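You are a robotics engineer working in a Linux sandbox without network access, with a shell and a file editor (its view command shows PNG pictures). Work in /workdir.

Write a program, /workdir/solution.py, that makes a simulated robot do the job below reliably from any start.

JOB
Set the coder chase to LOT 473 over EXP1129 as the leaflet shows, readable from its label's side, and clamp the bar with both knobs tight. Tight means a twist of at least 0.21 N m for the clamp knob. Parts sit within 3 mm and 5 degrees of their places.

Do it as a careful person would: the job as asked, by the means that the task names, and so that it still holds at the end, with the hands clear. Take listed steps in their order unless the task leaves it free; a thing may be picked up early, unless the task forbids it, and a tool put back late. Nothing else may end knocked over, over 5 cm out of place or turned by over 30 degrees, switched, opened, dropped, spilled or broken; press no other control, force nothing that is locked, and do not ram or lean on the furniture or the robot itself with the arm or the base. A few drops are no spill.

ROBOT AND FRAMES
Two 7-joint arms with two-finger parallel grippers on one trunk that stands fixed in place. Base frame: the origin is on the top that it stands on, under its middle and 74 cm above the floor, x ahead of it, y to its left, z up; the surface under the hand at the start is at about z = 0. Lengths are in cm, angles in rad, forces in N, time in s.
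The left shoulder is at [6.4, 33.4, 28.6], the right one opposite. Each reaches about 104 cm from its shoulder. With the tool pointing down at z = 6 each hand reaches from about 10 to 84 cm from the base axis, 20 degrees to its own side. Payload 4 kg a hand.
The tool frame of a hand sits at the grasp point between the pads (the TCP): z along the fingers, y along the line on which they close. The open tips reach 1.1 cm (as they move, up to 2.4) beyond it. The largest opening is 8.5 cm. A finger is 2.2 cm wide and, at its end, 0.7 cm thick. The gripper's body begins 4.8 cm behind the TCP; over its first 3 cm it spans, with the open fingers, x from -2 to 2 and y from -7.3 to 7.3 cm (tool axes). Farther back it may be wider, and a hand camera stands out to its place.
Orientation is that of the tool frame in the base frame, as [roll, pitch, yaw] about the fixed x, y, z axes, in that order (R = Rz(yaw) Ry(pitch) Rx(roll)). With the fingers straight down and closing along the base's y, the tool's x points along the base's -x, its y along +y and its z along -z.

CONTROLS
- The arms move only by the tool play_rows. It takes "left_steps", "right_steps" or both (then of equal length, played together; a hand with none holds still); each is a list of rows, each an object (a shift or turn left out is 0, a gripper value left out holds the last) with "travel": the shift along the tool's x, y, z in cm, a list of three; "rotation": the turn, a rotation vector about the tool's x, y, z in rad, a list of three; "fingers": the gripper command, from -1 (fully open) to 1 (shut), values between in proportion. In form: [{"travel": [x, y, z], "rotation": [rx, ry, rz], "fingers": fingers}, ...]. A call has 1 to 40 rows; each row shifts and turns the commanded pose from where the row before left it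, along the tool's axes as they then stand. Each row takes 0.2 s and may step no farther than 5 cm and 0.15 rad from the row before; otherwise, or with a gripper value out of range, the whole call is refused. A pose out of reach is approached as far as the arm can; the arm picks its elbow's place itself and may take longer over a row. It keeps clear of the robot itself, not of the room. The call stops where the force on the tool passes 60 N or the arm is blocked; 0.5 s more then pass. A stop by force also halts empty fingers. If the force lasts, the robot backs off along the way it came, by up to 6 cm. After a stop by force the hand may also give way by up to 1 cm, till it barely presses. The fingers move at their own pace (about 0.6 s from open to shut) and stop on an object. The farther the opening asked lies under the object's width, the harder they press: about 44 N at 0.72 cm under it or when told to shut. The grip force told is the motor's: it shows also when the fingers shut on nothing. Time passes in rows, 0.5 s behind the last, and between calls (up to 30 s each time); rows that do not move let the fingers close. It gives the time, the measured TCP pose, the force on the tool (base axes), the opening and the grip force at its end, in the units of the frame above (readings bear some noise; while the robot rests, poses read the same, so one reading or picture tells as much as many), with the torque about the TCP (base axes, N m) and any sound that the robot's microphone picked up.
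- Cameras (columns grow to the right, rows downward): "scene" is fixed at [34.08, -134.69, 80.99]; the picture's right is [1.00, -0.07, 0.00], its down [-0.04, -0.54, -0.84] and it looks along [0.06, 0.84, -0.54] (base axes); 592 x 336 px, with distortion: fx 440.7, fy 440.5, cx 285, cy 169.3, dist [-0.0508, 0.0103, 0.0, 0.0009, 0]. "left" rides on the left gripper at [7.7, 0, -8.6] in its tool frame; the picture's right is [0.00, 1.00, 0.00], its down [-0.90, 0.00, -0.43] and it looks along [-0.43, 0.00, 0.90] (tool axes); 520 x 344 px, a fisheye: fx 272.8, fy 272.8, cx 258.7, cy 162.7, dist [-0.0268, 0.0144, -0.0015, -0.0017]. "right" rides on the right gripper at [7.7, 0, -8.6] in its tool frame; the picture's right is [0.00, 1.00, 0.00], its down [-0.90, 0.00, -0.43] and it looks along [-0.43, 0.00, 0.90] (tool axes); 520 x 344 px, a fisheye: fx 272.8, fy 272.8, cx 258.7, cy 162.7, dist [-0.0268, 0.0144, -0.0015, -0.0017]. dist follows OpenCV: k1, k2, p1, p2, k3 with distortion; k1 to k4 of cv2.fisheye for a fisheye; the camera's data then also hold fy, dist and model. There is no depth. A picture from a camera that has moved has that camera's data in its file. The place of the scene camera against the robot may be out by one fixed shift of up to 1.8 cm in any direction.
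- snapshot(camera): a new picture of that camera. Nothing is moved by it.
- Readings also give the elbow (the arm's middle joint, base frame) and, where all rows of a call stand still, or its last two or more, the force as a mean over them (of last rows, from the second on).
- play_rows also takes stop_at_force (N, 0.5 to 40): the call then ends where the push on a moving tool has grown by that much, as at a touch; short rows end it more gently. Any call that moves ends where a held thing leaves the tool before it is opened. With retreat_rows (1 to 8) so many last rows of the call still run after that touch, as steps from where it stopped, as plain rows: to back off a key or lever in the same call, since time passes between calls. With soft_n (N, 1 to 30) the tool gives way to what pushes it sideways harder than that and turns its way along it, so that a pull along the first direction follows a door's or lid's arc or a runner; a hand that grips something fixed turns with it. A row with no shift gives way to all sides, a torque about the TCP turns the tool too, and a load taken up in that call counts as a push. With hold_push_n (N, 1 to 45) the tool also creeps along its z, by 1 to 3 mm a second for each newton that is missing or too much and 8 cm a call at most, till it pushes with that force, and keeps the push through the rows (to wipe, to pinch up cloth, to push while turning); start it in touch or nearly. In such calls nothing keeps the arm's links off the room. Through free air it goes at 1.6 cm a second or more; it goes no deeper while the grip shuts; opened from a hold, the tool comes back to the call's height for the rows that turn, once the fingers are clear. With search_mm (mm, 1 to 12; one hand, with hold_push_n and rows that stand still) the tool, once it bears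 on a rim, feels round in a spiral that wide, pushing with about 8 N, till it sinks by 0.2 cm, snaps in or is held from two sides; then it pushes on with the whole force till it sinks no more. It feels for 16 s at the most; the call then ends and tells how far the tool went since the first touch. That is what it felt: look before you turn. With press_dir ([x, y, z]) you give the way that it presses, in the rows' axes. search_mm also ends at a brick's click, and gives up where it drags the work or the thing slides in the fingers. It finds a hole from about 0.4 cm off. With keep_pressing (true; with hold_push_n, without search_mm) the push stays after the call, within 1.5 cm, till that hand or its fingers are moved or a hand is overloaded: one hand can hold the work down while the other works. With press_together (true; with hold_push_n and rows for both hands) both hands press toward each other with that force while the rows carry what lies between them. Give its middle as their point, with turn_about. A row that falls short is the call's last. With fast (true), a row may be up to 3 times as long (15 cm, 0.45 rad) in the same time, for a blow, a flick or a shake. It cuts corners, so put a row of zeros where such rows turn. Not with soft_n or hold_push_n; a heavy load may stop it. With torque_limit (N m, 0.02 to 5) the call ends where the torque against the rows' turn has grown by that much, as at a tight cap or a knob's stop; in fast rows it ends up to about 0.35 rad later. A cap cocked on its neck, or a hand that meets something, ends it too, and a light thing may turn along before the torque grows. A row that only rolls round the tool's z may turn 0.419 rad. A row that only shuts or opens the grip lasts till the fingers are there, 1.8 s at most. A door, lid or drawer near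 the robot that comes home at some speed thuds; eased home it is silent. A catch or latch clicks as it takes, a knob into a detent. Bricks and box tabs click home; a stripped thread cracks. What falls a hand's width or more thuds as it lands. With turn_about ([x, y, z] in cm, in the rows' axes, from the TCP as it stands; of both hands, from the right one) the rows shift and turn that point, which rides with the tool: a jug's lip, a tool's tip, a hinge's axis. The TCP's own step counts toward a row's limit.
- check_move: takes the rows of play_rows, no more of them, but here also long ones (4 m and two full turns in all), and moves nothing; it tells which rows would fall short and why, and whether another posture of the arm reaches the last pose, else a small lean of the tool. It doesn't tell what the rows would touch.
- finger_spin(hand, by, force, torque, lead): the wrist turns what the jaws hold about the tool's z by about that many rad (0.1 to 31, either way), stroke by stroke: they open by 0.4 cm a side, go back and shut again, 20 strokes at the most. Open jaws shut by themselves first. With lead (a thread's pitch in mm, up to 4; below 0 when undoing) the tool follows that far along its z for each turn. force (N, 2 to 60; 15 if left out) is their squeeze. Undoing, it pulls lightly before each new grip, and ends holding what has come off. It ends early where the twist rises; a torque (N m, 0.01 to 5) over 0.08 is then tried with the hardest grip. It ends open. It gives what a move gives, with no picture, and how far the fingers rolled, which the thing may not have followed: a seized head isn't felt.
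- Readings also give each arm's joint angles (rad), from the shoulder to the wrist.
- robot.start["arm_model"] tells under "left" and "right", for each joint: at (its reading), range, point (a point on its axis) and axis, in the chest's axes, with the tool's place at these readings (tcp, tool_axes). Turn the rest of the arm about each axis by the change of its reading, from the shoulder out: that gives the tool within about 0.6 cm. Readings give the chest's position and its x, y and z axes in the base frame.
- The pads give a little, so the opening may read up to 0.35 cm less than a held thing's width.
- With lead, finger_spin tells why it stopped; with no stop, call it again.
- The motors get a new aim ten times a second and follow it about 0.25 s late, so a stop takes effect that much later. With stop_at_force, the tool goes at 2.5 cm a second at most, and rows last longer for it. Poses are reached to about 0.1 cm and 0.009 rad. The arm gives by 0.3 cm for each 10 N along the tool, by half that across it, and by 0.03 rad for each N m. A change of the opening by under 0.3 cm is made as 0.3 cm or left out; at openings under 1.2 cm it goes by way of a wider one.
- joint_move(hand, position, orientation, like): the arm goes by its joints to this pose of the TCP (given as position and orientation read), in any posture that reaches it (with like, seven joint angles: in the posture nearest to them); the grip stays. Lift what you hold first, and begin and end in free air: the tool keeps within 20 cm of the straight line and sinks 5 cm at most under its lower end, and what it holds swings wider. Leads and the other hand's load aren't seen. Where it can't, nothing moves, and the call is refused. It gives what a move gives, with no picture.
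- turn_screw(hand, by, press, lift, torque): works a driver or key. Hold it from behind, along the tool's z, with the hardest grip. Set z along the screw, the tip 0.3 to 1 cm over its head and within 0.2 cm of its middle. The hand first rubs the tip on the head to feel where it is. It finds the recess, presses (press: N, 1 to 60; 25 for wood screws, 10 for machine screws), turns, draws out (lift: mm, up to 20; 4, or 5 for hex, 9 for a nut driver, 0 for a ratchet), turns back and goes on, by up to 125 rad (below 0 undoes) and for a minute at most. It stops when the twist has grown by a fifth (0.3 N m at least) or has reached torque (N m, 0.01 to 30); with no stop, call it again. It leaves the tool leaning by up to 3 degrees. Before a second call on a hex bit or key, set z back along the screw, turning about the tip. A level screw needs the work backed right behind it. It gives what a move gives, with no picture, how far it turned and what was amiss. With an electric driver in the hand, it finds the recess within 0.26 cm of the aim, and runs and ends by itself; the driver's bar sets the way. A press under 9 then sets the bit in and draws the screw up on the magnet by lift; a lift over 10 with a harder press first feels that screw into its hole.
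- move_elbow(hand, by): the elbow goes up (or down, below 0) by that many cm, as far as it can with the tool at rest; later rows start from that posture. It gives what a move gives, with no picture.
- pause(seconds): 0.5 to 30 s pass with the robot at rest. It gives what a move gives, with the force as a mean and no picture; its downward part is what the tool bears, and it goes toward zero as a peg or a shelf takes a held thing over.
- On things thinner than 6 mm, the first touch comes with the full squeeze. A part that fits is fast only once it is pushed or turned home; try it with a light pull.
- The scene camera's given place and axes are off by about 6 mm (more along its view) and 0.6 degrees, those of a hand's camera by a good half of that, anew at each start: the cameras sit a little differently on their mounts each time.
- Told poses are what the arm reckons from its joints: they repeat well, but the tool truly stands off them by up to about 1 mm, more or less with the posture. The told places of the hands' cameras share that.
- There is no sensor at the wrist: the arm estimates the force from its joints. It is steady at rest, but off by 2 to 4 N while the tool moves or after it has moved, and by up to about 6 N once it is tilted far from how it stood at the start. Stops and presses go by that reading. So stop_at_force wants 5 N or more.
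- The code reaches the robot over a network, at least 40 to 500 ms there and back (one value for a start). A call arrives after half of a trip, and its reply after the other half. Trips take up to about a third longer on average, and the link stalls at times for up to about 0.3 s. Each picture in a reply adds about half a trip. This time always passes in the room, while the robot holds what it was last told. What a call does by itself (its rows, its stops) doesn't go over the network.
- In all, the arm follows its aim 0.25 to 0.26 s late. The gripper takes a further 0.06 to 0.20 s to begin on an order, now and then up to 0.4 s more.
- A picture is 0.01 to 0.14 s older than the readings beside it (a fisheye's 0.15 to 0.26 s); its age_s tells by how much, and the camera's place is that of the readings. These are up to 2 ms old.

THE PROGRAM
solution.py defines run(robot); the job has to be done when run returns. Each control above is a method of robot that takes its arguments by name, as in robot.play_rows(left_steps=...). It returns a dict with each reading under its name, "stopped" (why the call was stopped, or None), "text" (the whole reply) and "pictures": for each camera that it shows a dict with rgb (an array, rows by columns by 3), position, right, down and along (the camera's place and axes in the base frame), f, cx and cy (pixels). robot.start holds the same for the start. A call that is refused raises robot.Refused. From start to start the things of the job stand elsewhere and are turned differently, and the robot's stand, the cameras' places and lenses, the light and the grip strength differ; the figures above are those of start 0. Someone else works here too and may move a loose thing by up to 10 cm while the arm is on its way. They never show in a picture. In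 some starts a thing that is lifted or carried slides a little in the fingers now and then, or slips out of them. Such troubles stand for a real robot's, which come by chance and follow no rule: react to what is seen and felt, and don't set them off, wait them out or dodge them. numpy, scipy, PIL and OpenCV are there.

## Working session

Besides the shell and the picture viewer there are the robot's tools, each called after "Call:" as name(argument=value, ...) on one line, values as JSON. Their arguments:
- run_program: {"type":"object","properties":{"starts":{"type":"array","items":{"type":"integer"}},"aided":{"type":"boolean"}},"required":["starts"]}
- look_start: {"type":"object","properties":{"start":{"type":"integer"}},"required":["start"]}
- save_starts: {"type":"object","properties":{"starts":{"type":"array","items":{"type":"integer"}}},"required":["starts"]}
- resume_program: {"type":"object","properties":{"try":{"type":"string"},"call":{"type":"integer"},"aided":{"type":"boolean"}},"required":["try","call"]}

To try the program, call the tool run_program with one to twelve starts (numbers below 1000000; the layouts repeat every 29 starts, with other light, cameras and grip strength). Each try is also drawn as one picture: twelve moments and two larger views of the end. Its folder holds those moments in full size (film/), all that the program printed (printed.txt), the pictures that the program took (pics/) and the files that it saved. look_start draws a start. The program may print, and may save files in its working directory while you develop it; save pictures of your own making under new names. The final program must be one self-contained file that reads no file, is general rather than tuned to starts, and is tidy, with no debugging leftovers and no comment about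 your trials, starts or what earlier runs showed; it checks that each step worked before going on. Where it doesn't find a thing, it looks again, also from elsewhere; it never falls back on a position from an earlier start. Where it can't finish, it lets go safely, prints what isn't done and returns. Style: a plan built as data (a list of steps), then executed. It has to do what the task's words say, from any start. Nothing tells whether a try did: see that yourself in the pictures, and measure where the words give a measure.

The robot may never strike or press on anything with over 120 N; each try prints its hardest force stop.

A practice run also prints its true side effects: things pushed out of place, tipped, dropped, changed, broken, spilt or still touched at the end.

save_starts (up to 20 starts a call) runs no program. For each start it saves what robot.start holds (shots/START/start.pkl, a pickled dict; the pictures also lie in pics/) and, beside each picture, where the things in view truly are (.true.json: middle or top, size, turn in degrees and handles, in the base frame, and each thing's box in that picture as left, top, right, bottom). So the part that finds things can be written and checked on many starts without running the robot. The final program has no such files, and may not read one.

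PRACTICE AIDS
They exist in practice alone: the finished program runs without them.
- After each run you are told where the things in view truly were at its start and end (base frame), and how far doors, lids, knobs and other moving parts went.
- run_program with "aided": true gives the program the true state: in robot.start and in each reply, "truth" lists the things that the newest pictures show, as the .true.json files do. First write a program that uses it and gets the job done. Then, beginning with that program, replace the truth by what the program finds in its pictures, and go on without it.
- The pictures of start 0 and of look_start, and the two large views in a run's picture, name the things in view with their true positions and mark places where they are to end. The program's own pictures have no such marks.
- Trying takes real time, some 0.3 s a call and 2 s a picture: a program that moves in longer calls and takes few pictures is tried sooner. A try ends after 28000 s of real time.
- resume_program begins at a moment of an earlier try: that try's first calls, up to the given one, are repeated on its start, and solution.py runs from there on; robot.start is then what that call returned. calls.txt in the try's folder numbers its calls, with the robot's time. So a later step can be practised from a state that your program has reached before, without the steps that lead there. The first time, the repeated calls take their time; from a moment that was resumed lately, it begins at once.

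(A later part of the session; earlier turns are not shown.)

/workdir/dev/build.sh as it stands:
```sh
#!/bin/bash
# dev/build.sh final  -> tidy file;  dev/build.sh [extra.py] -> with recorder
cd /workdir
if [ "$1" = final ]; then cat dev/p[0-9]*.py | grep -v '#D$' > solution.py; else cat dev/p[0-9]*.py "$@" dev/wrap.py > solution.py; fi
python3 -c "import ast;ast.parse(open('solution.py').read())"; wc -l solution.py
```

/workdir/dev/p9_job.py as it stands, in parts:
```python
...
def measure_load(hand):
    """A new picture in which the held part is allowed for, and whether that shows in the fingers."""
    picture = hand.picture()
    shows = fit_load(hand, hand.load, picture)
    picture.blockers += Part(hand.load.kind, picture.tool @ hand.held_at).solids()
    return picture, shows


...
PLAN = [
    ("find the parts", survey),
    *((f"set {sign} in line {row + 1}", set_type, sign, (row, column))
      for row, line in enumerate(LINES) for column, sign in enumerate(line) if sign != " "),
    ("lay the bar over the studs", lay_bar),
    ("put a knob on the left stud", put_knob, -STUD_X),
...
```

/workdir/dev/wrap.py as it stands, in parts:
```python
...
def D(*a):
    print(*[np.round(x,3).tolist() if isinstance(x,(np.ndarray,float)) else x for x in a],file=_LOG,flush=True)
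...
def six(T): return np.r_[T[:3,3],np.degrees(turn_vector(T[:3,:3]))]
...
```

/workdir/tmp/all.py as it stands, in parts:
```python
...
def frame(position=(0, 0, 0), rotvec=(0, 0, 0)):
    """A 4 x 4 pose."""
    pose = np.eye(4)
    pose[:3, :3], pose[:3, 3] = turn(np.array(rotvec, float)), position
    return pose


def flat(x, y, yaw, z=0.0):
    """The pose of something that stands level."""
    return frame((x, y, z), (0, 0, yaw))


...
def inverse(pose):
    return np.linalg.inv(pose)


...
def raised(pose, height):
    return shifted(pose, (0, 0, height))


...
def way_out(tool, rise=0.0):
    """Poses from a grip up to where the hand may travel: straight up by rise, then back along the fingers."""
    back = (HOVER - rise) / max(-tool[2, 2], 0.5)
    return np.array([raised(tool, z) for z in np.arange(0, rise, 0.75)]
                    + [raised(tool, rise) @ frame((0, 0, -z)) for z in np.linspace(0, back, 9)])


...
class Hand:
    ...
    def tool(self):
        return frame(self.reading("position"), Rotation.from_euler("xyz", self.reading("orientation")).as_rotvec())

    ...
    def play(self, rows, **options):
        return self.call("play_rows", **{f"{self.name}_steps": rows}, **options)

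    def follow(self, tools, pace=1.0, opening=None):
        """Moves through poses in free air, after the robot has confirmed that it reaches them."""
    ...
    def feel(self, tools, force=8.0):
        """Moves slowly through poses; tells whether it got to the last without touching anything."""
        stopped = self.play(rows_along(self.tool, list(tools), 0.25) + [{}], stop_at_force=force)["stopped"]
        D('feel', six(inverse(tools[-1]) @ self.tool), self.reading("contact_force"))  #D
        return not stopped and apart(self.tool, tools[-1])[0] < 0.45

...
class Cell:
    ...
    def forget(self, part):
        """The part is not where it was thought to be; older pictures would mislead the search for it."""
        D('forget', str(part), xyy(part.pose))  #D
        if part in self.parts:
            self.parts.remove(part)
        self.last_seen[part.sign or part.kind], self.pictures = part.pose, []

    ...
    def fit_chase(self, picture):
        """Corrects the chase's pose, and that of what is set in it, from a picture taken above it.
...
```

Call:
resume_program(try="045_start141", call=80)

```text
start 141: the program ran to its end; ended at 283 s after 41 calls; force stops 0; side effects: none; picture: runs/047_start141/film.png
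truly, at the start (base frame, cm): coder chase middle [32.9, -26.1, 3.4], turned -45.0 degrees; letter l type block middle [67.3, -40.9, 1.9], turned -32.0 degrees; letter o type block middle [27.4, 9.4, 1.9], turned -57.0 degrees; letter t type block middle [58.0, -59.2, 1.9], turned -111.0 degrees; four type block middle [20.8, -28.7, 1.9], turned 163.0 degrees; seven type block middle [65.5, -31.6, 1.9], turned 43.0 degrees; three type block middle [34.5, -42.4, 1.9], turned 175.0 degrees; letter e type block middle [49.9, -15.6, 1.9], turned 43.0 degrees; letter x type block middle [33.0, -9.0, 1.9], turned -145.0 degrees; letter p type block middle [58.2, -26.5, 1.9], turned -51.0 degrees; one type block middle [27.8, 3.5, 1.9], turned -129.0 degrees; one type block middle [33.1, -51.2, 1.9], turned -172.0 degrees; two type block middle [3.4, -17.8, 1.9], turned -95.0 degrees; nine type block middle [68.4, -56.0, 1.9], turned 5.0 degrees; clamp bar middle [43.6, -19.6, 0.5], turned -45.0 degrees; clamp knob middle [28.2, -3.4, 1.0], turned 175.0 degrees
truly, at the end (base frame, cm): coder chase middle [32.9, -26.1, 3.4], turned -45.0 degrees; letter o type block middle [27.4, 9.4, 1.9], turned -57.0 degrees; four type block middle [20.8, -28.7, 1.9], turned 163.0 degrees; seven type block middle [65.5, -31.6, 1.9], turned 43.0 degrees; three type block middle [34.5, -42.4, 1.9], turned 175.0 degrees; letter e type block middle [49.9, -15.6, 1.9], turned 43.0 degrees; letter x type block middle [33.0, -9.0, 1.9], turned -145.0 degrees; letter p type block middle [58.2, -26.5, 1.9], turned -51.0 degrees; one type block middle [27.8, 3.5, 1.9], turned -129.0 degrees; one type block middle [33.1, -51.2, 1.9], turned -172.0 degrees; two type block middle [3.4, -17.8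, 1.9], turned -95.0 degrees; nine type block middle [68.4, -56.0, 1.9], turned 5.0 degrees; clamp bar middle [33.0, -26.1, 4.7], turned -45.0 degrees; clamp knob middle [28.2, -3.4, 1.0], turned 175.0 degrees; clamp knob middle [62.5, -37.4, 1.0], turned -132.0 degrees; five type block middle [51.5, -38.1, 2.3], turned -45.0 degrees
The chase is set and clamped.
```

```bash
cd /workdir; dev/lg 047_start141 170 | tail -16; cat > dev/x.py <<'E'
RESUME=('045_start141',14);ONLY=[14]
_lay=lay_bar
def lay_bar(cell):
    if not _N[0]:
        cell.forget(next(p for p in cell.parts if p.kind=='bar'))
    _lay(cell)
PLAN[14]=(PLAN[14][0],lay_bar)
_low=lower_into_place;_K=[0]
def lower_into_place(cell,hand,entry,beyond=0.0):
    _K[0]+=1
    if _K[0]>1: return _low(cell,hand,entry,beyond)
    # test: leave the bar cocked
    part, berth = hand.load, hand.berth
    in_chase = inverse(cell.chase.pose) @ berth.pose
    picture, shows = measure_load(hand)
    cell.fit_chase(picture)
    goal = cell.chase.pose @ in_chase @ frame((10.2,0,0))@flat(0,0,0.016)@frame((-10.2,0,0))@ inverse(hand.held_at)
    way = way_out(goal, berth.rise)[::-1]
    hand.follow([tool for tool in way if tool[2, 3] > goal[2, 3] + entry + 0.5], 0.5)
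    hand.feel([raised(goal, -beyond)])
    hand.play([{}] * 2, hold_push_n=6, search_mm=2, press_dir=(-hand.tool[2, :3]).tolist())
    D('searched', six(inverse(goal) @ hand.tool))
    return (hand.tool - goal)[2, 3]
E
dev/build.sh dev/x.py
```

```text
gripped 2.96 25.0
  bar met [0.474,1.0,0.812]
  fit bar  1.0
held [-0.043,-0.083,-0.033,-0.208,0.347,-0.101] False
# 33 joint_move {'hand': 'right'}  273.6
  bar met [0,0.788,0.375]
  fit bar  0.788
load [0.009,-0.006,-0.059,-0.016,-0.738,0.086]
chase met [0.692,0.977,1.0]
chase fit [-0.031,-0.031,-0.018,0.001,0.012,-0.023]
# 37 play_rows {'stop_at_force': 8.0} stopped in row 5  278.9
feel [-0.044,0.047,-0.215,0.041,-0.094,-0.02] [-1.3,-0.1,-0.8]
  bar met [0.054,0.971,0.438]
  fit bar  0.971
seated [0.008,0.065,0.357,0,-0.866,-0.028] True
real 67 cpu 9
2380 solution.py
```

Call:
resume_program(try="045_start141", call=80)

```text
start 141: the program ran to its end; ended at 290 s after 42 calls; force stops 0; side effects: none; picture: runs/048_start141/film.png
truly, at the start (base frame, cm): coder chase middle [32.9, -26.1, 3.4], turned -45.0 degrees; letter l type block middle [67.3, -40.9, 1.9], turned -32.0 degrees; letter o type block middle [27.4, 9.4, 1.9], turned -57.0 degrees; letter t type block middle [58.0, -59.2, 1.9], turned -111.0 degrees; four type block middle [20.8, -28.7, 1.9], turned 163.0 degrees; seven type block middle [65.5, -31.6, 1.9], turned 43.0 degrees; three type block middle [34.5, -42.4, 1.9], turned 175.0 degrees; letter e type block middle [49.9, -15.6, 1.9], turned 43.0 degrees; letter x type block middle [33.0, -9.0, 1.9], turned -145.0 degrees; letter p type block middle [58.2, -26.5, 1.9], turned -51.0 degrees; one type block middle [27.8, 3.5, 1.9], turned -129.0 degrees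; one type block middle [33.1, -51.2, 1.9], turned -172.0 degrees; two type block middle [3.4, -17.8, 1.9], turned -95.0 degrees; nine type block middle [68.4, -56.0, 1.9], turned 5.0 degrees; clamp bar middle [43.6, -19.6, 0.5], turned -45.0 degrees; clamp knob middle [28.2, -3.4, 1.0], turned 175.0 degrees
truly, at the end (base frame, cm): coder chase middle [32.9, -26.1, 3.4], turned -45.0 degrees; letter o type block middle [27.4, 9.4, 1.9], turned -57.0 degrees; four type block middle [20.8, -28.7, 1.9], turned 163.0 degrees; seven type block middle [65.5, -31.6, 1.9], turned 43.0 degrees; three type block middle [34.5, -42.4, 1.9], turned 175.0 degrees; letter e type block middle [49.9, -15.6, 1.9], turned 43.0 degrees; letter x type block middle [33.0, -9.0, 1.9], turned -145.0 degrees; letter p type block middle [58.2, -26.5, 1.9], turned -51.0 degrees; one type block middle [27.8, 3.5, 1.9], turned -129.0 degrees; one type block middle [33.1, -51.2, 1.9], turned -172.0 degrees; two type block middle [3.4, -17.8, 1.9], turned -95.0 degrees; nine type block middle [68.4, -56.0, 1.9], turned 5.0 degrees; clamp bar middle [33.0, -26.2, 4.7], turned -45.0 degrees; clamp knob middle [28.2, -3.4, 1.0], turned 175.0 degrees; clamp knob middle [62.5, -37.4, 1.0], turned -132.0 degrees; five type block middle [51.5, -38.1, 2.3], turned -45.0 degrees
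The chase is set and clamped.
```

```bash
cd /workdir; dev/lg 048_start141 170 | tail -36
```

```text
feel [-0.03,0.07,-0.048,0.091,0.115,0.16] [-2.1,0.9,0.7]
gripped 2.96 24.7
  bar met [0.065,0.614,1.0]
  fit bar  0.614
held [-0.061,-0.071,-0.114,-0.052,0.046,0.196] True
feel [0.05,-0.033,0.01,0,-0.115,0] [-0.9,0.4,1.5]
# 14 joint_move {'hand': 'right'}  233.5
# 16 joint_move {'hand': 'right'}  238.3
# 17 joint_move {'hand': 'right'}  242.6
# 19 joint_move {'hand': 'right'}  247.8
# 20 joint_move {'hand': 'right'}  252.4
# 22 joint_move {'hand': 'right'}  257.6
mount right [-0.038,0.035,0.348,-0.196,-0.106,-0.102] [32.959,-26.12,2.701,0.119,0.008,-45.089] 0.905
# 24 joint_move {'hand': 'right'}  261.2
  bar met [0.405,1.0,0.969]
  fit bar  1.0
take right the bar [-0.158,-0.106,0,0,0,0.271] [44.464,-23.247,0.953,-43.628] 0 5.0 [1.8,0,1.662,180.0,0,0]
feel [-0.108,-0.049,-0.033,-0.098,-0.161,0.089] [-0.8,1.2,-0.1]
gripped 2.96 24.8
  bar met [0.351,1.0,0.688]
  fit bar  1.0
held [0.032,-0.053,-0.034,0.086,0.116,-0.093] False
# 33 joint_move {'hand': 'right'}  274.5
  bar met [0,0.737,0.312]
  fit bar  0.737
load [0.011,-0.004,-0.336,-0.016,-2.636,0.11]
chase met [0.641,0.978,1.0]
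chase fit [-0.001,0.033,-0.011,0.002,0.004,0.23]
# 37 play_rows {'stop_at_force': 8.0} stopped in row 2  278.9
feel [-0.149,-0.098,-2.665,0.053,0.397,0.049] [-0.7,0.4,-0.3]
# 38 play_rows {'hold_push_n': 6,'search_mm': 2,'press_dir': [0.03799085532693715,0.001591503159445503,0.999276819519607]} stopped in row 2 (right hand): it sank and bear
searched [-0.059,-0.012,0.004,0.093,0.111,0.965]
  bar met [0,0.969,0.438]
  fit bar  0.969
seated [0.009,-0.031,0.347,0.001,-0.749,-0.283] True
real 66 cpu 10
```

```bash
cd /workdir; sed -n '78,84p;112,128p' runs/046_start141/calls.txt | cut -c1-140; cat > dev/x.py <<'E'
RESUME=('045_start141',14);ONLY=[14]
_lay=lay_bar
def lay_bar(cell):
    if not _N[0]:
        bar=next(p for p in cell.parts if p.kind=='bar')
        h=cell.busy=cell.hands[1];h.calibrated=True
        h.mount=frame((-0.035,0.025,0.351),np.radians([-0.188,-0.151,-0.052]))
        cell.chase.pose=flat(32.971,-26.127,math.radians(-45.01),2.7)
        bar.pose=raised(cell.chase.pose,5)
        cell.forget(bar)
    _lay(cell)
PLAN[14]=(PLAN[14][0],lay_bar)
E
dev/build.sh dev/x.py
```

```text
78 199.7 s snapshot
79 203.2 s play_rows
80 206.9 s joint_move
81 208.4 s joint_move
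82 208.7 s snapshot
83 216.5 s joint_move
84 216.9 s snapshot
112 271.5 s play_rows
113 273.3 s joint_move
114 273.6 s snapshot
115 274.2 s check_move
116 275.9 s play_rows
117 277.4 s play_rows
118 282.9 s play_rows
119 284.2 s play_rows
120 284.6 s check_move
121 286.5 s play_rows
122 286.9 s snapshot
123 288.2 s play_rows
124 289.8 s play_rows
125 291.3 s joint_move
126 291.7 s snapshot
127 295.0 s check_move
128 296.2 s play_rows
2369 solution.py
```

Call:
resume_program(try="046_start141", call=121)

```text
start 141: the program ran to its end; ended at 320 s after 21 calls; force stops 0; side effects: none; picture: runs/049_start141/film.png
truly, at the start (base frame, cm): coder chase middle [32.9, -26.1, 3.4], turned -45.0 degrees; letter l type block middle [67.3, -40.9, 1.9], turned -32.0 degrees; letter o type block middle [27.4, 9.4, 1.9], turned -57.0 degrees; letter t type block middle [58.0, -59.2, 1.9], turned -111.0 degrees; four type block middle [20.8, -28.7, 1.9], turned 163.0 degrees; seven type block middle [65.5, -31.6, 1.9], turned 43.0 degrees; three type block middle [34.5, -42.4, 1.9], turned 175.0 degrees; letter e type block middle [49.9, -15.6, 1.9], turned 43.0 degrees; letter x type block middle [33.0, -9.0, 1.9], turned -145.0 degrees; letter p type block middle [58.2, -26.5, 1.9], turned -51.0 degrees; one type block middle [27.8, 3.5, 1.9], turned -129.0 degrees; one type block middle [33.1, -51.2, 1.9], turned -172.0 degrees; two type block middle [3.4, -17.8, 1.9], turned -95.0 degrees; nine type block middle [68.4, -56.0, 1.9], turned 5.0 degrees; clamp bar middle [43.6, -19.6, 0.5], turned -45.0 degrees; clamp knob middle [28.2, -3.4, 1.0], turned 175.0 degrees
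truly, at the end (base frame, cm): coder chase middle [32.9, -26.1, 3.4], turned -45.0 degrees; letter l type block middle [67.3, -40.9, 1.9], turned -32.0 degrees; letter o type block middle [27.4, 9.4, 1.9], turned -57.0 degrees; four type block middle [20.8, -28.7, 1.9], turned 163.0 degrees; seven type block middle [65.5, -31.6, 1.9], turned 43.0 degrees; three type block middle [34.5, -42.4, 1.9], turned 175.0 degrees; letter e type block middle [49.9, -15.6, 1.9], turned 43.0 degrees; letter x type block middle [33.0, -9.0, 1.9], turned -145.0 degrees; letter p type block middle [58.2, -26.5, 1.9], turned -51.0 degrees; one type block middle [27.8, 3.5, 1.9], turned -129.0 degrees; one type block middle [33.1, -51.2, 1.9], turned -172.0 degrees; two type block middle [3.4, -17.8, 1.9], turned -95.0 degrees; nine type block middle [68.4, -56.0, 1.9], turned 5.0 degrees; clamp bar middle [33.0, -26.2, 4.7], turned -45.0 degrees; clamp knob middle [28.2, -3.4, 1.0], turned 175.0 degrees; clamp knob middle [62.5, -37.4, 1.0], turned -132.0 degrees
lay the bar over the studs: the bar does not lie on the type
The chase is set and clamped.
```

```bash
cd /workdir; dev/lg 049_start141 170 | tail -36
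```

```text
===== 14 lay the bar over the studs 286.5 call 0
forget the bar [32.971,-26.127,7.7,-45.01]
  bar met [0,0.959,0.781]
  fit bar  0.959
seated [0.02,0.06,1.269,-0.003,3.94,-0.022] True
TROUBLE the bar does not lie on the type
# 3 joint_move {'hand': 'right'}  290.2
  bar met [0,0.938,0.875]
  fit bar  0.938
take right the bar [0.032,0.043,0,0,0,-0.017] [33.081,-26.091,6.467,-45.05] 0 5.0 [1.8,0,1.662,180.0,0,0]
feel [-0.012,-0.016,0.062,-0.007,-0.014,0.327] [0.2,0.4,0.6]
gripped 2.96 24.9
  bar met [0.167,0.673,0.375]
  fit bar  0.673
held [-0.077,-0.026,0.084,0.154,0.149,0.456] False
# 12 joint_move {'hand': 'right'}  304.4
  bar met [0,0.736,0.438]
  fit bar  0.736
load [0.047,-0.012,-0.309,-0.039,0.436,-0.214]
chase met [0.75,0.977,1.0]
chase fit [-0.01,0.033,-0.009,0.005,0.006,0.113]
# 16 play_rows {'stop_at_force': 8.0} stopped in row 2  308.7
feel [0.079,-0.022,-2.702,0.314,0.337,-0.162] [-0.8,0,-0.2]
# 17 play_rows {'hold_push_n': 6,'search_mm': 4,'press_dir': [-0.0159993173420713,0.003592186012446231,0.9998655499837162]} stopped in row 2 (right hand): it sank and bea
searched [-0.287,0.157,-0.015,0.47,7.5,0.164] [('stopped','stopped in row 2 (right hand): it sank and bears again,or is held from two sides; the commanded pose is now the
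  bar met [0.108,1.0,0.312]
  fit bar  1.0
seated [-0.021,-0.028,0.396,0.003,0.844,-0.426] True
real 33 cpu 4
```

```bash
cd /workdir; dev/build.sh final; awk 'length>120' solution.py | wc -l; python3 -m pyflakes solution.py 2>&1 | head; python3 - <<'E'
import ast,re,collections
s=open('/workdir/solution.py').read();t=ast.parse(s)
names=[]
for n in ast.walk(t):
    if isinstance(n,(ast.FunctionDef,ast.ClassDef)): names.append(n.name)
for n in t.body:
    if isinstance(n,ast.Assign):
        for x in ast.walk(n.targets[0]):
            if isinstance(x,ast.Name): names.append(x.id)
for n in ast.walk(t):
    if isinstance(n,ast.Attribute) and isinstance(n.ctx,ast.Store): names.append(n.attr)
print([n for n in set(names) if len(re.findall(r'\b'+n+r'\b',s))<2])
E
cat dev/p1_geom.py dev/p2_arm.py dev/p4_room.py; sed -n 1,149p dev/p3_picture.py
```

```text
2269 solution.py
0
python3.13: No module named pyflakes
['run', '__str__']
# ---------------------------------------------------------------- geometry

UP = np.array([0.0, 0.0, 1.0])


class Trouble(Exception):
    """A step did not work out."""


class Declined(Trouble):
    """The robot refused a call."""


def wrap(angle):
    return (angle + math.pi) % (2 * math.pi) - math.pi


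def turn(rotvec):
    return Rotation.from_rotvec(rotvec).as_matrix()


def turn_vector(matrix):
    return Rotation.from_matrix(matrix).as_rotvec()


def frame(position=(0, 0, 0), rotvec=(0, 0, 0)):
    """A 4 x 4 pose."""
    pose = np.eye(4)
    pose[:3, :3], pose[:3, 3] = turn(np.array(rotvec, float)), position
    return pose


def flat(x, y, yaw, z=0.0):
    """The pose of something that stands level."""
    return frame((x, y, z), (0, 0, yaw))


def yaw_of(pose):
    return math.atan2(pose[1, 0], pose[0, 0])


def inverse(pose):
    return np.linalg.inv(pose)


def apply(pose, points):
    return np.asarray(points, float) @ pose[:3, :3].T + pose[:3, 3]


def shifted(pose, shift):
    """The pose moved along the base axes."""
    return frame(shift) @ pose


def raised(pose, height):
    return shifted(pose, (0, 0, height))


def apart(a, b):
    """Distance and angle between two poses."""
    return np.linalg.norm(a[:3, 3] - b[:3, 3]), np.linalg.norm(turn_vector(a[:3, :3].T @ b[:3, :3]))


def between(a, b, share):
    """The pose part of the straight way from a to b."""
    step = inverse(a) @ b
    return a @ frame(step[:3, 3] * share, turn_vector(step[:3, :3]) * share)


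def pointing_down(x, y, z, yaw, lean=0.0):
    """A tool pose with the camera toward yaw, leaning about the line on which the fingers close."""
    return flat(x, y, yaw, z) @ frame(rotvec=(math.pi, 0, 0)) @ frame(rotvec=(0, lean, 0))


@dataclass
class Box:
    pose: np.ndarray
    half: np.ndarray

    def grown(self, margin):
        return Box(self.pose, self.half + margin)

    def distance(self, points):
        beyond = np.abs((points - self.pose[:3, 3]) @ self.pose[:3, :3]) - self.half
        return np.linalg.norm(np.maximum(beyond, 0), axis=-1) + np.minimum(beyond.max(axis=-1), 0)

    def hides(self, eye, points):
        """Whether the box lies between the eye and each point."""
        start = (eye - self.pose[:3, 3]) @ self.pose[:3, :3]
        way = (points - eye) @ self.pose[:3, :3]
        way = np.where(np.abs(way) < 1e-9, 1e-9, way)
        a, b = (-self.half - start) / way, (self.half - start) / way
        enter, leave = np.minimum(a, b).max(axis=-1), np.maximum(a, b).min(axis=-1)
        return (enter < leave) & (enter < 0.998) & (leave > 0)


def box(pose, low, high):
    """A box between two corners that are given in the axes of pose."""
    low, high = np.array(low, float), np.array(high, float)
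    return Box(pose @ frame((low + high) / 2), (high - low) / 2)


@dataclass
class Rod:
    a: np.ndarray
    b: np.ndarray
    radius: float

    def distance(self, points):
        way = self.b - self.a
        share = np.clip((points - self.a) @ way / max(way @ way, 1e-9), 0, 1)
        return np.linalg.norm(points - self.a - share[..., None] * way, axis=-1) - self.radius

    def hides(self, eye, points):
        sight, way, gap = points - eye, self.b - self.a, eye - self.a
        ss, sw, sg = (sight * sight).sum(-1), sight @ way, sight @ gap
        share = np.clip((ss * (way @ gap) - sw * sg) / np.maximum(ss * (way @ way) - sw * sw, 1e-9), 0, 1)
        along = np.clip((sw * share - sg) / ss, 0, 1)
        return self.distance(eye + along[..., None] * sight) < 0


def rod(a, b, radius):
    return Rod(np.array(a, float), np.array(b, float), radius)


# ---------------------------------------------------------------- the robot's body

FULL_OPENING = 8.5
MAST = [rod((0, 0, 9), (-16, 0, 74), 2.3), rod((-16, 0, 74), (-16, 0, 92), 3.0),
        rod((0, 0, 0), (0, 0, 4), 4.6), box(np.eye(4), (-11.5, -3.2, 8.5), (-3, 3.2, 13)),
        box(np.eye(4), (-4, -2.7, 8.7), (7.7, 2.7, 10.6))]
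PALM = np.array([(0, 0, -9.5, 4.1), (0, 0, -13, 4.1), (0, 0, -17, 4.1), (0, 0, -21, 4.1), (0, 0, -26, 4.6),
                 (7.7, 0, -10.2, 2.4), (4.8, 0, -12, 1.6), (-4.4, 0, -11.5, 2.3),
                 (5.6, -3, -17, 2.3), (5.6, 0, -17, 2.3), (5.6, 3, -17, 2.3)])
JOINT_MARGINS = (0.1, 0.1, 0, 0.015, 0.1, 0.08, 0.1)
LEVERS = np.array([70, 70, 40, 55, 20, 35, 14])


def tip_reach(opening):
    """How far the finger tips stand beyond the TCP: they swing forward as they close."""
    return math.sqrt(5.712 ** 2 - (min(opening, FULL_OPENING) / 2 - 0.49) ** 2) - 3.24


def hand_balls(opening):
    """Balls (x, y, z, radius) in the tool's axes that cover the hand."""
    tip, half, balls = tip_reach(opening), opening / 2, []
    for side in (-1, 1):
        balls += [(x, side * (half + 0.35), tip - back, 0.4) for x in (-0.75, 0, 0.75) for back in (0.4, 1.1)]
        balls += [(x, side * (half + 0.6), tip - 2.3, 0.8) for x in (-0.45, 0.45)]
        balls += [(0, side * (half + 1.2), tip - 4.6, 1.7), (0, side * (0.55 * half + 3.0), -5.5, 2.0)]
    return np.vstack([balls, PALM])


def finger_boxes(tool, opening):
    """What the fingers and their links cover in the hand's own pictures."""
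    tip, half, boxes = tip_reach(opening), opening / 2, [box(tool, (-2.2, -4.5, -9), (2.2, 4.5, -4.6))]
    for side in (-1, 1):
        for width, inner, outer, near, far in ((1.2, -0.05, 0.9, 0.1, -1.5), (1.2, -0.05, 1.5, -1.5, -3.9),
                                               (2.0, -0.2, 3.6, -3.4, -9)):
            low, high = sorted((side * (half + inner), side * (half + outer)))
            boxes.append(box(tool, (-width, low, tip + far), (width, high, tip + near)))
    return boxes


class Arm:
    """The links and joints of one arm."""

    def __init__(self, name, start):
        model = start["arm_model"][name]
        points, axes = np.array(model["point"]), np.array(model["axis"])
        tcp = np.array(model["tcp"])
        for j, angle in enumerate(model["at"]):
            back = turn(-axes[j] / np.linalg.norm(axes[j]) * angle)
            points[j + 1:] = (points[j + 1:] - points[j]) @ back.T + points[j]
            axes[j + 1:] = axes[j + 1:] @ back.T
            tcp = back @ (tcp - points[j]) + points[j]
        self.name = name
        self.signs = np.sign(axes.sum(axis=1))
        self.limits = np.array(model["range"])
        self.shoulder = np.array([*points[0, :2], points[1, 2]]) + start["chest position"]
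        self.upper, self.fore = points[3, 2] - points[1, 2], points[5, 2] - points[3, 2]
        self.hand = tcp[2] - points[5, 2]

    def posture(self, tools):
        """The joint angles, with the elbow straight above the line from shoulder to wrist, for an array of poses."""
        way = tools[:, :3, 3] - self.hand * tools[:, :3, 2] - self.shoulder
        length, out = np.linalg.norm(way, axis=1), np.hypot(way[:, 0], way[:, 1])
        bend = (length ** 2 - self.upper ** 2 - self.fore ** 2) / (2 * self.upper * self.fore)
        q = np.zeros((len(tools), 7))
        q[:, 0], q[:, 3] = np.arctan2(way[:, 1], way[:, 0]), np.arccos(np.clip(bend, -1, 1))
        q[:, 1] = np.arctan2(out, way[:, 2]) - np.arctan2(self.fore * np.sin(q[:, 3]),
                                                          self.upper + self.fore * np.cos(q[:, 3]))
        forearm = Rotation.from_euler("ZY", np.c_[q[:, 0], q[:, 1] + q[:, 3]]).as_matrix()
        rest = forearm.transpose(0, 2, 1) @ tools[:, :3, :3] * (-1, -1, 1)
        side = np.where(rest[:, 0, 2] < 0, -1, 1)
        q[:, 4] = np.arctan2(side * rest[:, 1, 2], side * rest[:, 0, 2])
        q[:, 5] = side * np.arccos(np.clip(rest[:, 2, 2], -1, 1))
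        q[:, 6] = np.arctan2(side * rest[:, 2, 1], -side * rest[:, 2, 0])
        return q * self.signs

    def links(self, postures):
        """The tool poses, elbows and wrists for an array of joint angles."""
        q = postures * self.signs
        upper = Rotation.from_euler("ZYZ", q[:, :3]).as_matrix()
        fore = upper @ Rotation.from_rotvec(q[:, 3:4] * (0, 1, 0)).as_matrix()
        elbows = self.shoulder + self.upper * upper[:, :, 2]
        wrists = elbows + self.fore * fore[:, :, 2]
        tools = np.tile(np.eye(4), (len(q), 1, 1))
        tools[:, :3, :3] = fore @ Rotation.from_euler("ZYZ", q[:, 4:]).as_matrix() * (-1, -1, 1)
        tools[:, :3, 3] = wrists + self.hand * tools[:, :3, 2]
        return tools, elbows, wrists

    def room(self, postures):
        """How far each posture keeps from the ends of the joints and from a stretched arm."""
        room = np.minimum(postures - self.limits[:, 0], self.limits[:, 1] - postures) - JOINT_MARGINS
        return np.minimum(room.min(axis=1), postures[:, 3] - 0.25)

    def link_balls(self, elbows, wrists):
        """Centres and radii of the balls that cover the upper arm and the forearm."""
        shares = np.linspace(0, 1, 7)[None, :, None]
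        upper = self.shoulder + (elbows[:, None] - self.shoulder) * shares[:, 2:]
        fore = elbows[:, None] + (wrists - elbows)[:, None] * shares[:, 1:]
        return np.concatenate([upper, fore], axis=1), np.array([6, 6, 6, 6.5, 7, 6, 5.5, 5, 5, 5, 5.5])

    def column(self):
        return [rod((*self.shoulder[:2], 0), self.shoulder - 12 * UP, 4.8),
                rod(self.shoulder - 10 * UP, self.shoulder, 6.0)]

    def solids(self, tool, elbow):
        """The arm as it stands in the way of the other one, or of a camera."""
        wrist = tool[:3, 3] - self.hand * tool[:3, 2]
        return self.column() + [rod(self.shoulder, elbow, 6.0), rod(elbow, wrist, 5.5),
                                rod(wrist, apply(tool, (0, 0, -10)), 5.0)]

    def polar(self, tool):
        """A tool pose as the wrist's bearing, distance and height, the hand's spin and its tilt."""
        way = tool[:3, 3] - self.hand * tool[:3, 2] - self.shoulder
        bearing = math.atan2(way[1], way[0])
        axes = turn(-bearing * UP) @ tool[:3, :3]
        pivot = np.cross(-UP, axes[:, 2])
        tilt = pivot * math.acos(np.clip(-axes[2, 2], -1, 1)) / max(np.linalg.norm(pivot), 1e-9)
        return np.array([bearing, math.hypot(*way[:2]), way[2], yaw_of(turn(-tilt) @ axes), *tilt[:2]])

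    def from_polar(self, values):
        """The tool poses for an array of polar values."""
        bearing, out, height, spin = values[:, :4].T
        zero = np.zeros(len(values))
        axes = (Rotation.from_rotvec(np.c_[zero, zero, bearing]) * Rotation.from_rotvec(np.c_[values[:, 4:], zero])
                * Rotation.from_rotvec(np.c_[zero, zero, spin])).as_matrix() * (1, -1, -1)
        tools = np.tile(np.eye(4), (len(values), 1, 1))
        tools[:, :3, :3] = axes
        tools[:, :3, 3] = (self.shoulder + np.c_[out * np.cos(bearing), out * np.sin(bearing), height]
                           + self.hand * axes[:, :, 2])
        return tools


def sweep(a, b):
    """Postures, close together, on the joints' straight way from a to b."""
    return np.linspace(a, b, int(np.linalg.norm((b - a) * LEVERS) / 2) + 2)


# ---------------------------------------------------------------- the bench and what stands on it for good

REACHED = lattice(np.arange(-25, 100, 0.5), np.arange(-95, 95, 0.5))
SHEET_WIDTH, SHEET_HEIGHT, SHEET_LEAN, WALL_BEHIND = 42.0, 31.3, math.radians(29), 19.0
TRAY_HALF, TRAY_TOP = (7.5, 5.3), 2.7


def sheet_of(leaflet):
    """The leaflet's sheet: x along its foot, y up its face."""
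    return leaflet @ frame(rotvec=(math.pi / 2 - SHEET_LEAN, 0, 0))


def leaflet_solids(leaflet):
    """The sheet and its prop."""
    half = SHEET_WIDTH / 2 + 0.4
    return [box(sheet_of(leaflet), (-half, -0.4, -1.5), (half, SHEET_HEIGHT, 0.4)),
            box(leaflet, (-half, 0, -1), (half, WALL_BEHIND, 0.5)),
            box(leaflet, (-half, 9, 0), (half, WALL_BEHIND, 14))]


def find_wall(pictures, leaflet):
    """The back of the bench, where its blue top ends behind the leaflet."""
    sides = [((55, 0, 0), (24, 0, 0)), ((-24, 0, 0), (-55, 0, 0))]
    wall, _ = fit_outlines(pictures, leaflet @ frame((0, WALL_BEHIND, 0)), [Outline.of("blue", sides, 2, 0.02, -1)],
                           (0, 3, 0, 0, 0, 0.1), (8, 4, 2))
    return wall


def find_leaflet(pictures):
    """The leaflet by its foot, a pale edge of its width on the blue top, and by the printed sheet above that."""
    def slope(picture, axis):
        paleness = np.clip(-picture.at(picture.blue, REACHED), 0.1, 0.3) * (picture.at(picture.light, REACHED) > -0.4)
        return np.gradient(blur(paleness, 1.2), axis=axis)

    def foot(x, y, yaw):
        along = 3 * within(x, y, SHEET_WIDTH / 2, 1.0) - 2 * within(x, y, SHEET_WIDTH / 2 + 8, 1.0)
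        beside = within(np.abs(x) - SHEET_WIDTH / 2 - 5, y - 5, 3, 3) - 0.5 * within(x, y - 4, SHEET_WIDTH / 2, 2)
        return -math.sin(yaw) * along, math.cos(yaw) * along, 0.04 * beside
    foot.radius = SHEET_WIDTH / 2 + 10

    def printed(leaflet):
        face = apply(sheet_of(leaflet), lattice(span(19.5, 0.75), np.arange(1.5, 27, 0.75)))
        paper, seen = mosaic(pictures, face, lambda p: p.at(p.blue, face) < -0.2)
        ink, _ = mosaic(pictures, face, lambda p: p.at(np.abs(p.light - blur(p.light, 3)), face) > 0.1)
        return paper[seen > 2].mean() * min(ink[seen > 2].mean() / 0.15, 1) if (seen > 2).mean() > 0.3 else 0

    lean, half = sheet_of(np.eye(4)), SHEET_WIDTH / 2
    outlines = []
    for side in (((-half, 0, 0), (half, 0, 0)), ((half, 1, 0), (half, 16, 0)), ((-half, 16, 0), (-half, 1, 0))):
        level = Outline.of("blue", [side], 1.5, 0.04)
        outlines.append(Outline("blue", *(apply(lean, v) for v in (level.points, level.along, level.rising)), 0.04))
    layers = [mosaic(pictures, REACHED, lambda p: slope(p, axis))[0] for axis in (1, 0)]
    layers.append(mosaic(pictures, REACHED, lambda p: bench_shows(p, REACHED))[0] > 0.15)
    best, leaflet = 0.1, None
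    for _, pose in best_matches(layers, foot, REACHED, np.radians(np.arange(0, 360, 2)), count=30):
        if printed(pose) > 0.6:
            pose, met = fit_outlines(pictures, pose, outlines, (5, 2, 0, 0, 0, 0.1), (6, 3, 1.5))
            score = printed(pose) * met[0] * (met[1] + met[2]) / 2
            if score > best:
                best, leaflet = score, pose
    D('leaflet', best)  #D
    return leaflet


def find_trays(pictures):
    """The wooden trays, which hold spare type that is to be left alone."""
    points = REACHED + TRAY_TOP * UP

    def wood(picture):
        return (picture.at(picture.blue, points) < -0.6) & (picture.at(picture.light, points) > -1.0)

    def board(x, y, yaw):
        return [2 * within(x, y, *TRAY_HALF) - within(x, y, TRAY_HALF[0] + 1.5, TRAY_HALF[1] + 1.5)]
    board.radius = 12

    found = best_matches([mosaic(pictures, points, wood)[0]], board, points, np.radians(np.arange(0, 180, 2)), 4, 12)
    return [pose for score, pose in found if score > 55]


# ---------------------------------------------------------------- pictures


class Picture:
    """A picture with its camera, and the solids that are known to stand in its view."""

    def __init__(self, data, blockers, tint=None):
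        axes = np.array([data["right"], data["down"], data["along"]], float).T
        self.told = frame(data["position"], Rotation.from_matrix(axes).as_rotvec())
        self.pose = self.told
        self.focal, self.centre = np.array([data["f"], data["fy"]]), np.array([data["cx"], data["cy"]])
        self.lens, self.fisheye = np.array(data["dist"], float), data["model"] == "fisheye"
        self.blockers = list(blockers)
        self.rgb = data["rgb"].astype(np.float32)
        logs = np.log(cv2.GaussianBlur(self.rgb, (0, 0), 0.7) + 6)
        blue, light = logs[..., 2] - logs[..., 0], logs[..., 1]
        self.tint = self.bench_tint(blue, light) if tint is None else tint
        bench = (np.abs(blue - self.tint) < 0.07) & (light > 3.9)
        self.level = np.median(light[bench]) if bench.mean() > 0.02 else np.percentile(light, 65)
        # Both are zero on the bench's blue top, whatever the light and the camera's colour cast.
        self.blue, self.light = blue - self.tint, light - self.level

    @staticmethod
    def bench_tint(blue, light):
        values = blue[(light > 3.9) & (blue < 1.0)]
        tint = np.percentile(values, 90)
        for _ in range(5):
            tint = np.median(values[np.abs(values - tint) <= 0.1])
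        return tint

    @property
    def eye(self):
        return self.pose[:3, 3]

    def project(self, points, pose=None):
        pose = self.pose if pose is None else pose
        local = (points - pose[:3, 3]) @ pose[:3, :3]
        side, k = np.hypot(local[..., 0], local[..., 1]) + 1e-9, self.lens
        if self.fisheye:
            angle = np.arctan2(side, local[..., 2])
            radius = angle * np.polyval([k[3], k[2], k[1], k[0], 1], np.minimum(angle, 1.3) ** 2)
        else:
            slope = side / np.maximum(local[..., 2], 1e-3)
            radius = slope * np.polyval([k[4], k[1], k[0], 1], np.minimum(slope, 1.5) ** 2)
        return self.centre + self.focal * local[..., :2] * (radius / side)[..., None]

    def inside(self, pixels, border=3):
        size = np.array(self.rgb.shape[1::-1])
        within = ((pixels > border) & (pixels < size - 1 - border)).all(axis=-1)
        return within & (np.linalg.norm(pixels - self.centre, axis=-1) < 1.05 * self.focal[0])

    def sees(self, points, also=()):
        seen = self.inside(self.project(points))
        for solid in (*self.blockers, *also):
            seen[seen] = ~solid.hides(self.eye, points[seen])
        return seen

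    def sample(self, image, pixels):
        grid = pixels.astype(np.float32).reshape(-1, pixels.shape[-2], 2)
        values = cv2.remap(image, grid, None, cv2.INTER_LINEAR, borderMode=cv2.BORDER_REPLICATE)
        return values.reshape(pixels.shape[:-1] + image.shape[2:])

    def at(self, image, points):
        return self.sample(image, self.project(points))

    def exactly(self, image, points):
        """Like at, but smooth down to the least shift of the points."""
        return map_coordinates(image, np.moveaxis(self.project(points), -1, 0)[::-1], float, order=1, mode="nearest")

    def sharpness(self, points):
        """Pixels to the centimetre on a level face, along its most foreshortened way."""
        way = self.eye - points
        return self.focal[0] * way[..., 2] / (way * way).sum(axis=-1)


def lattice(xs, ys, z=0.0):
    """Points in rows of equal y."""
    x, y = np.meshgrid(xs, ys)
    return np.stack([x, y, np.full(x.shape, z, float)], axis=-1)


def lattice_index(points, spots):
    """Rows and columns of the lattice points nearest to the spots."""
    index = np.round((spots - points[0, 0])[..., 1::-1] / (points[0, 1, 0] - points[0, 0, 0])).astype(int)
    return tuple(np.clip(index, 0, np.array(points.shape[:2]) - 1).T)


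def span(half, step):
    count = round(half / step)
    return np.arange(-count, count + 1) * step


def blur(image, sigma):
    return cv2.GaussianBlur(np.asarray(image, np.float32), (0, 0), sigma)


def best_matches(layers, pattern, points, yaws, count=1, gap=6.0):
    """Where a pattern, turned by any of the yaws, answers most to maps that lie over a lattice of points.

    pattern(x, y) gives one weight for each map.  The result is a list of (score, pose), best first.
    """
    step = points[0, 1, 0] - points[0, 0, 0]
    local = lattice(span(pattern.radius, step), span(pattern.radius, step))
    best, best_yaw = np.full(points.shape[:2], -np.inf), np.zeros(points.shape[:2])
    for yaw in yaws:
        x, y, _ = np.moveaxis(local @ turn(yaw * UP), -1, 0)
        weights = [np.asarray(w, np.float32) for w in pattern(x, y, yaw)]
        score = sum(cv2.filter2D(np.asarray(layer, np.float32), -1, w, borderType=cv2.BORDER_CONSTANT)
                    for layer, w in zip(layers, weights)) * step ** 2
        best_yaw[score > best] = yaw
        best = np.maximum(best, score)
    found = []
    for _ in range(count):
        index = np.unravel_index(best.argmax(), best.shape)
        found.append((best[index], flat(*points[index][:2], best_yaw[index])))
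        best[np.linalg.norm(points - points[index], axis=-1) < gap] = -np.inf
    return found


def within(x, y, half_x, half_y, soft=0.25):
    """1 inside a rectangle about the origin, 0 outside, with a soft rim."""
    return np.clip((half_x - np.abs(x)) / soft + 0.5, 0, 1) * np.clip((half_y - np.abs(y)) / soft + 0.5, 0, 1)


def bench_shows(picture, points):
    """Whether the picture has the bench's colour at each point."""
    return (np.abs(picture.at(picture.blue, points)) < 0.12) & (picture.at(picture.light, points) > -0.7)


def mosaic(pictures, points, feature, also=()):
    """The mean of feature(picture) over the pictures that see each point, weighted by their sharpness."""
    total, weight = 0.0, 0.0
    for picture in pictures:
        share = picture.sees(points, also) * np.maximum(picture.sharpness(points), 0) ** 2
        total, weight = total + share * feature(picture), weight + share
    return total / (weight + 1.0), np.sqrt(weight)


@dataclass
class Outline:
    """Points on a thing's edges, each with the way along its edge and the way in which a picture's value rises."""
    channel: str
    points: np.ndarray
    along: np.ndarray
    rising: np.ndarray
    least: float
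    rim: bool = False
    either: bool = False
```

```bash
cd /workdir; dev/build.sh
```

```text
2357 solution.py
```

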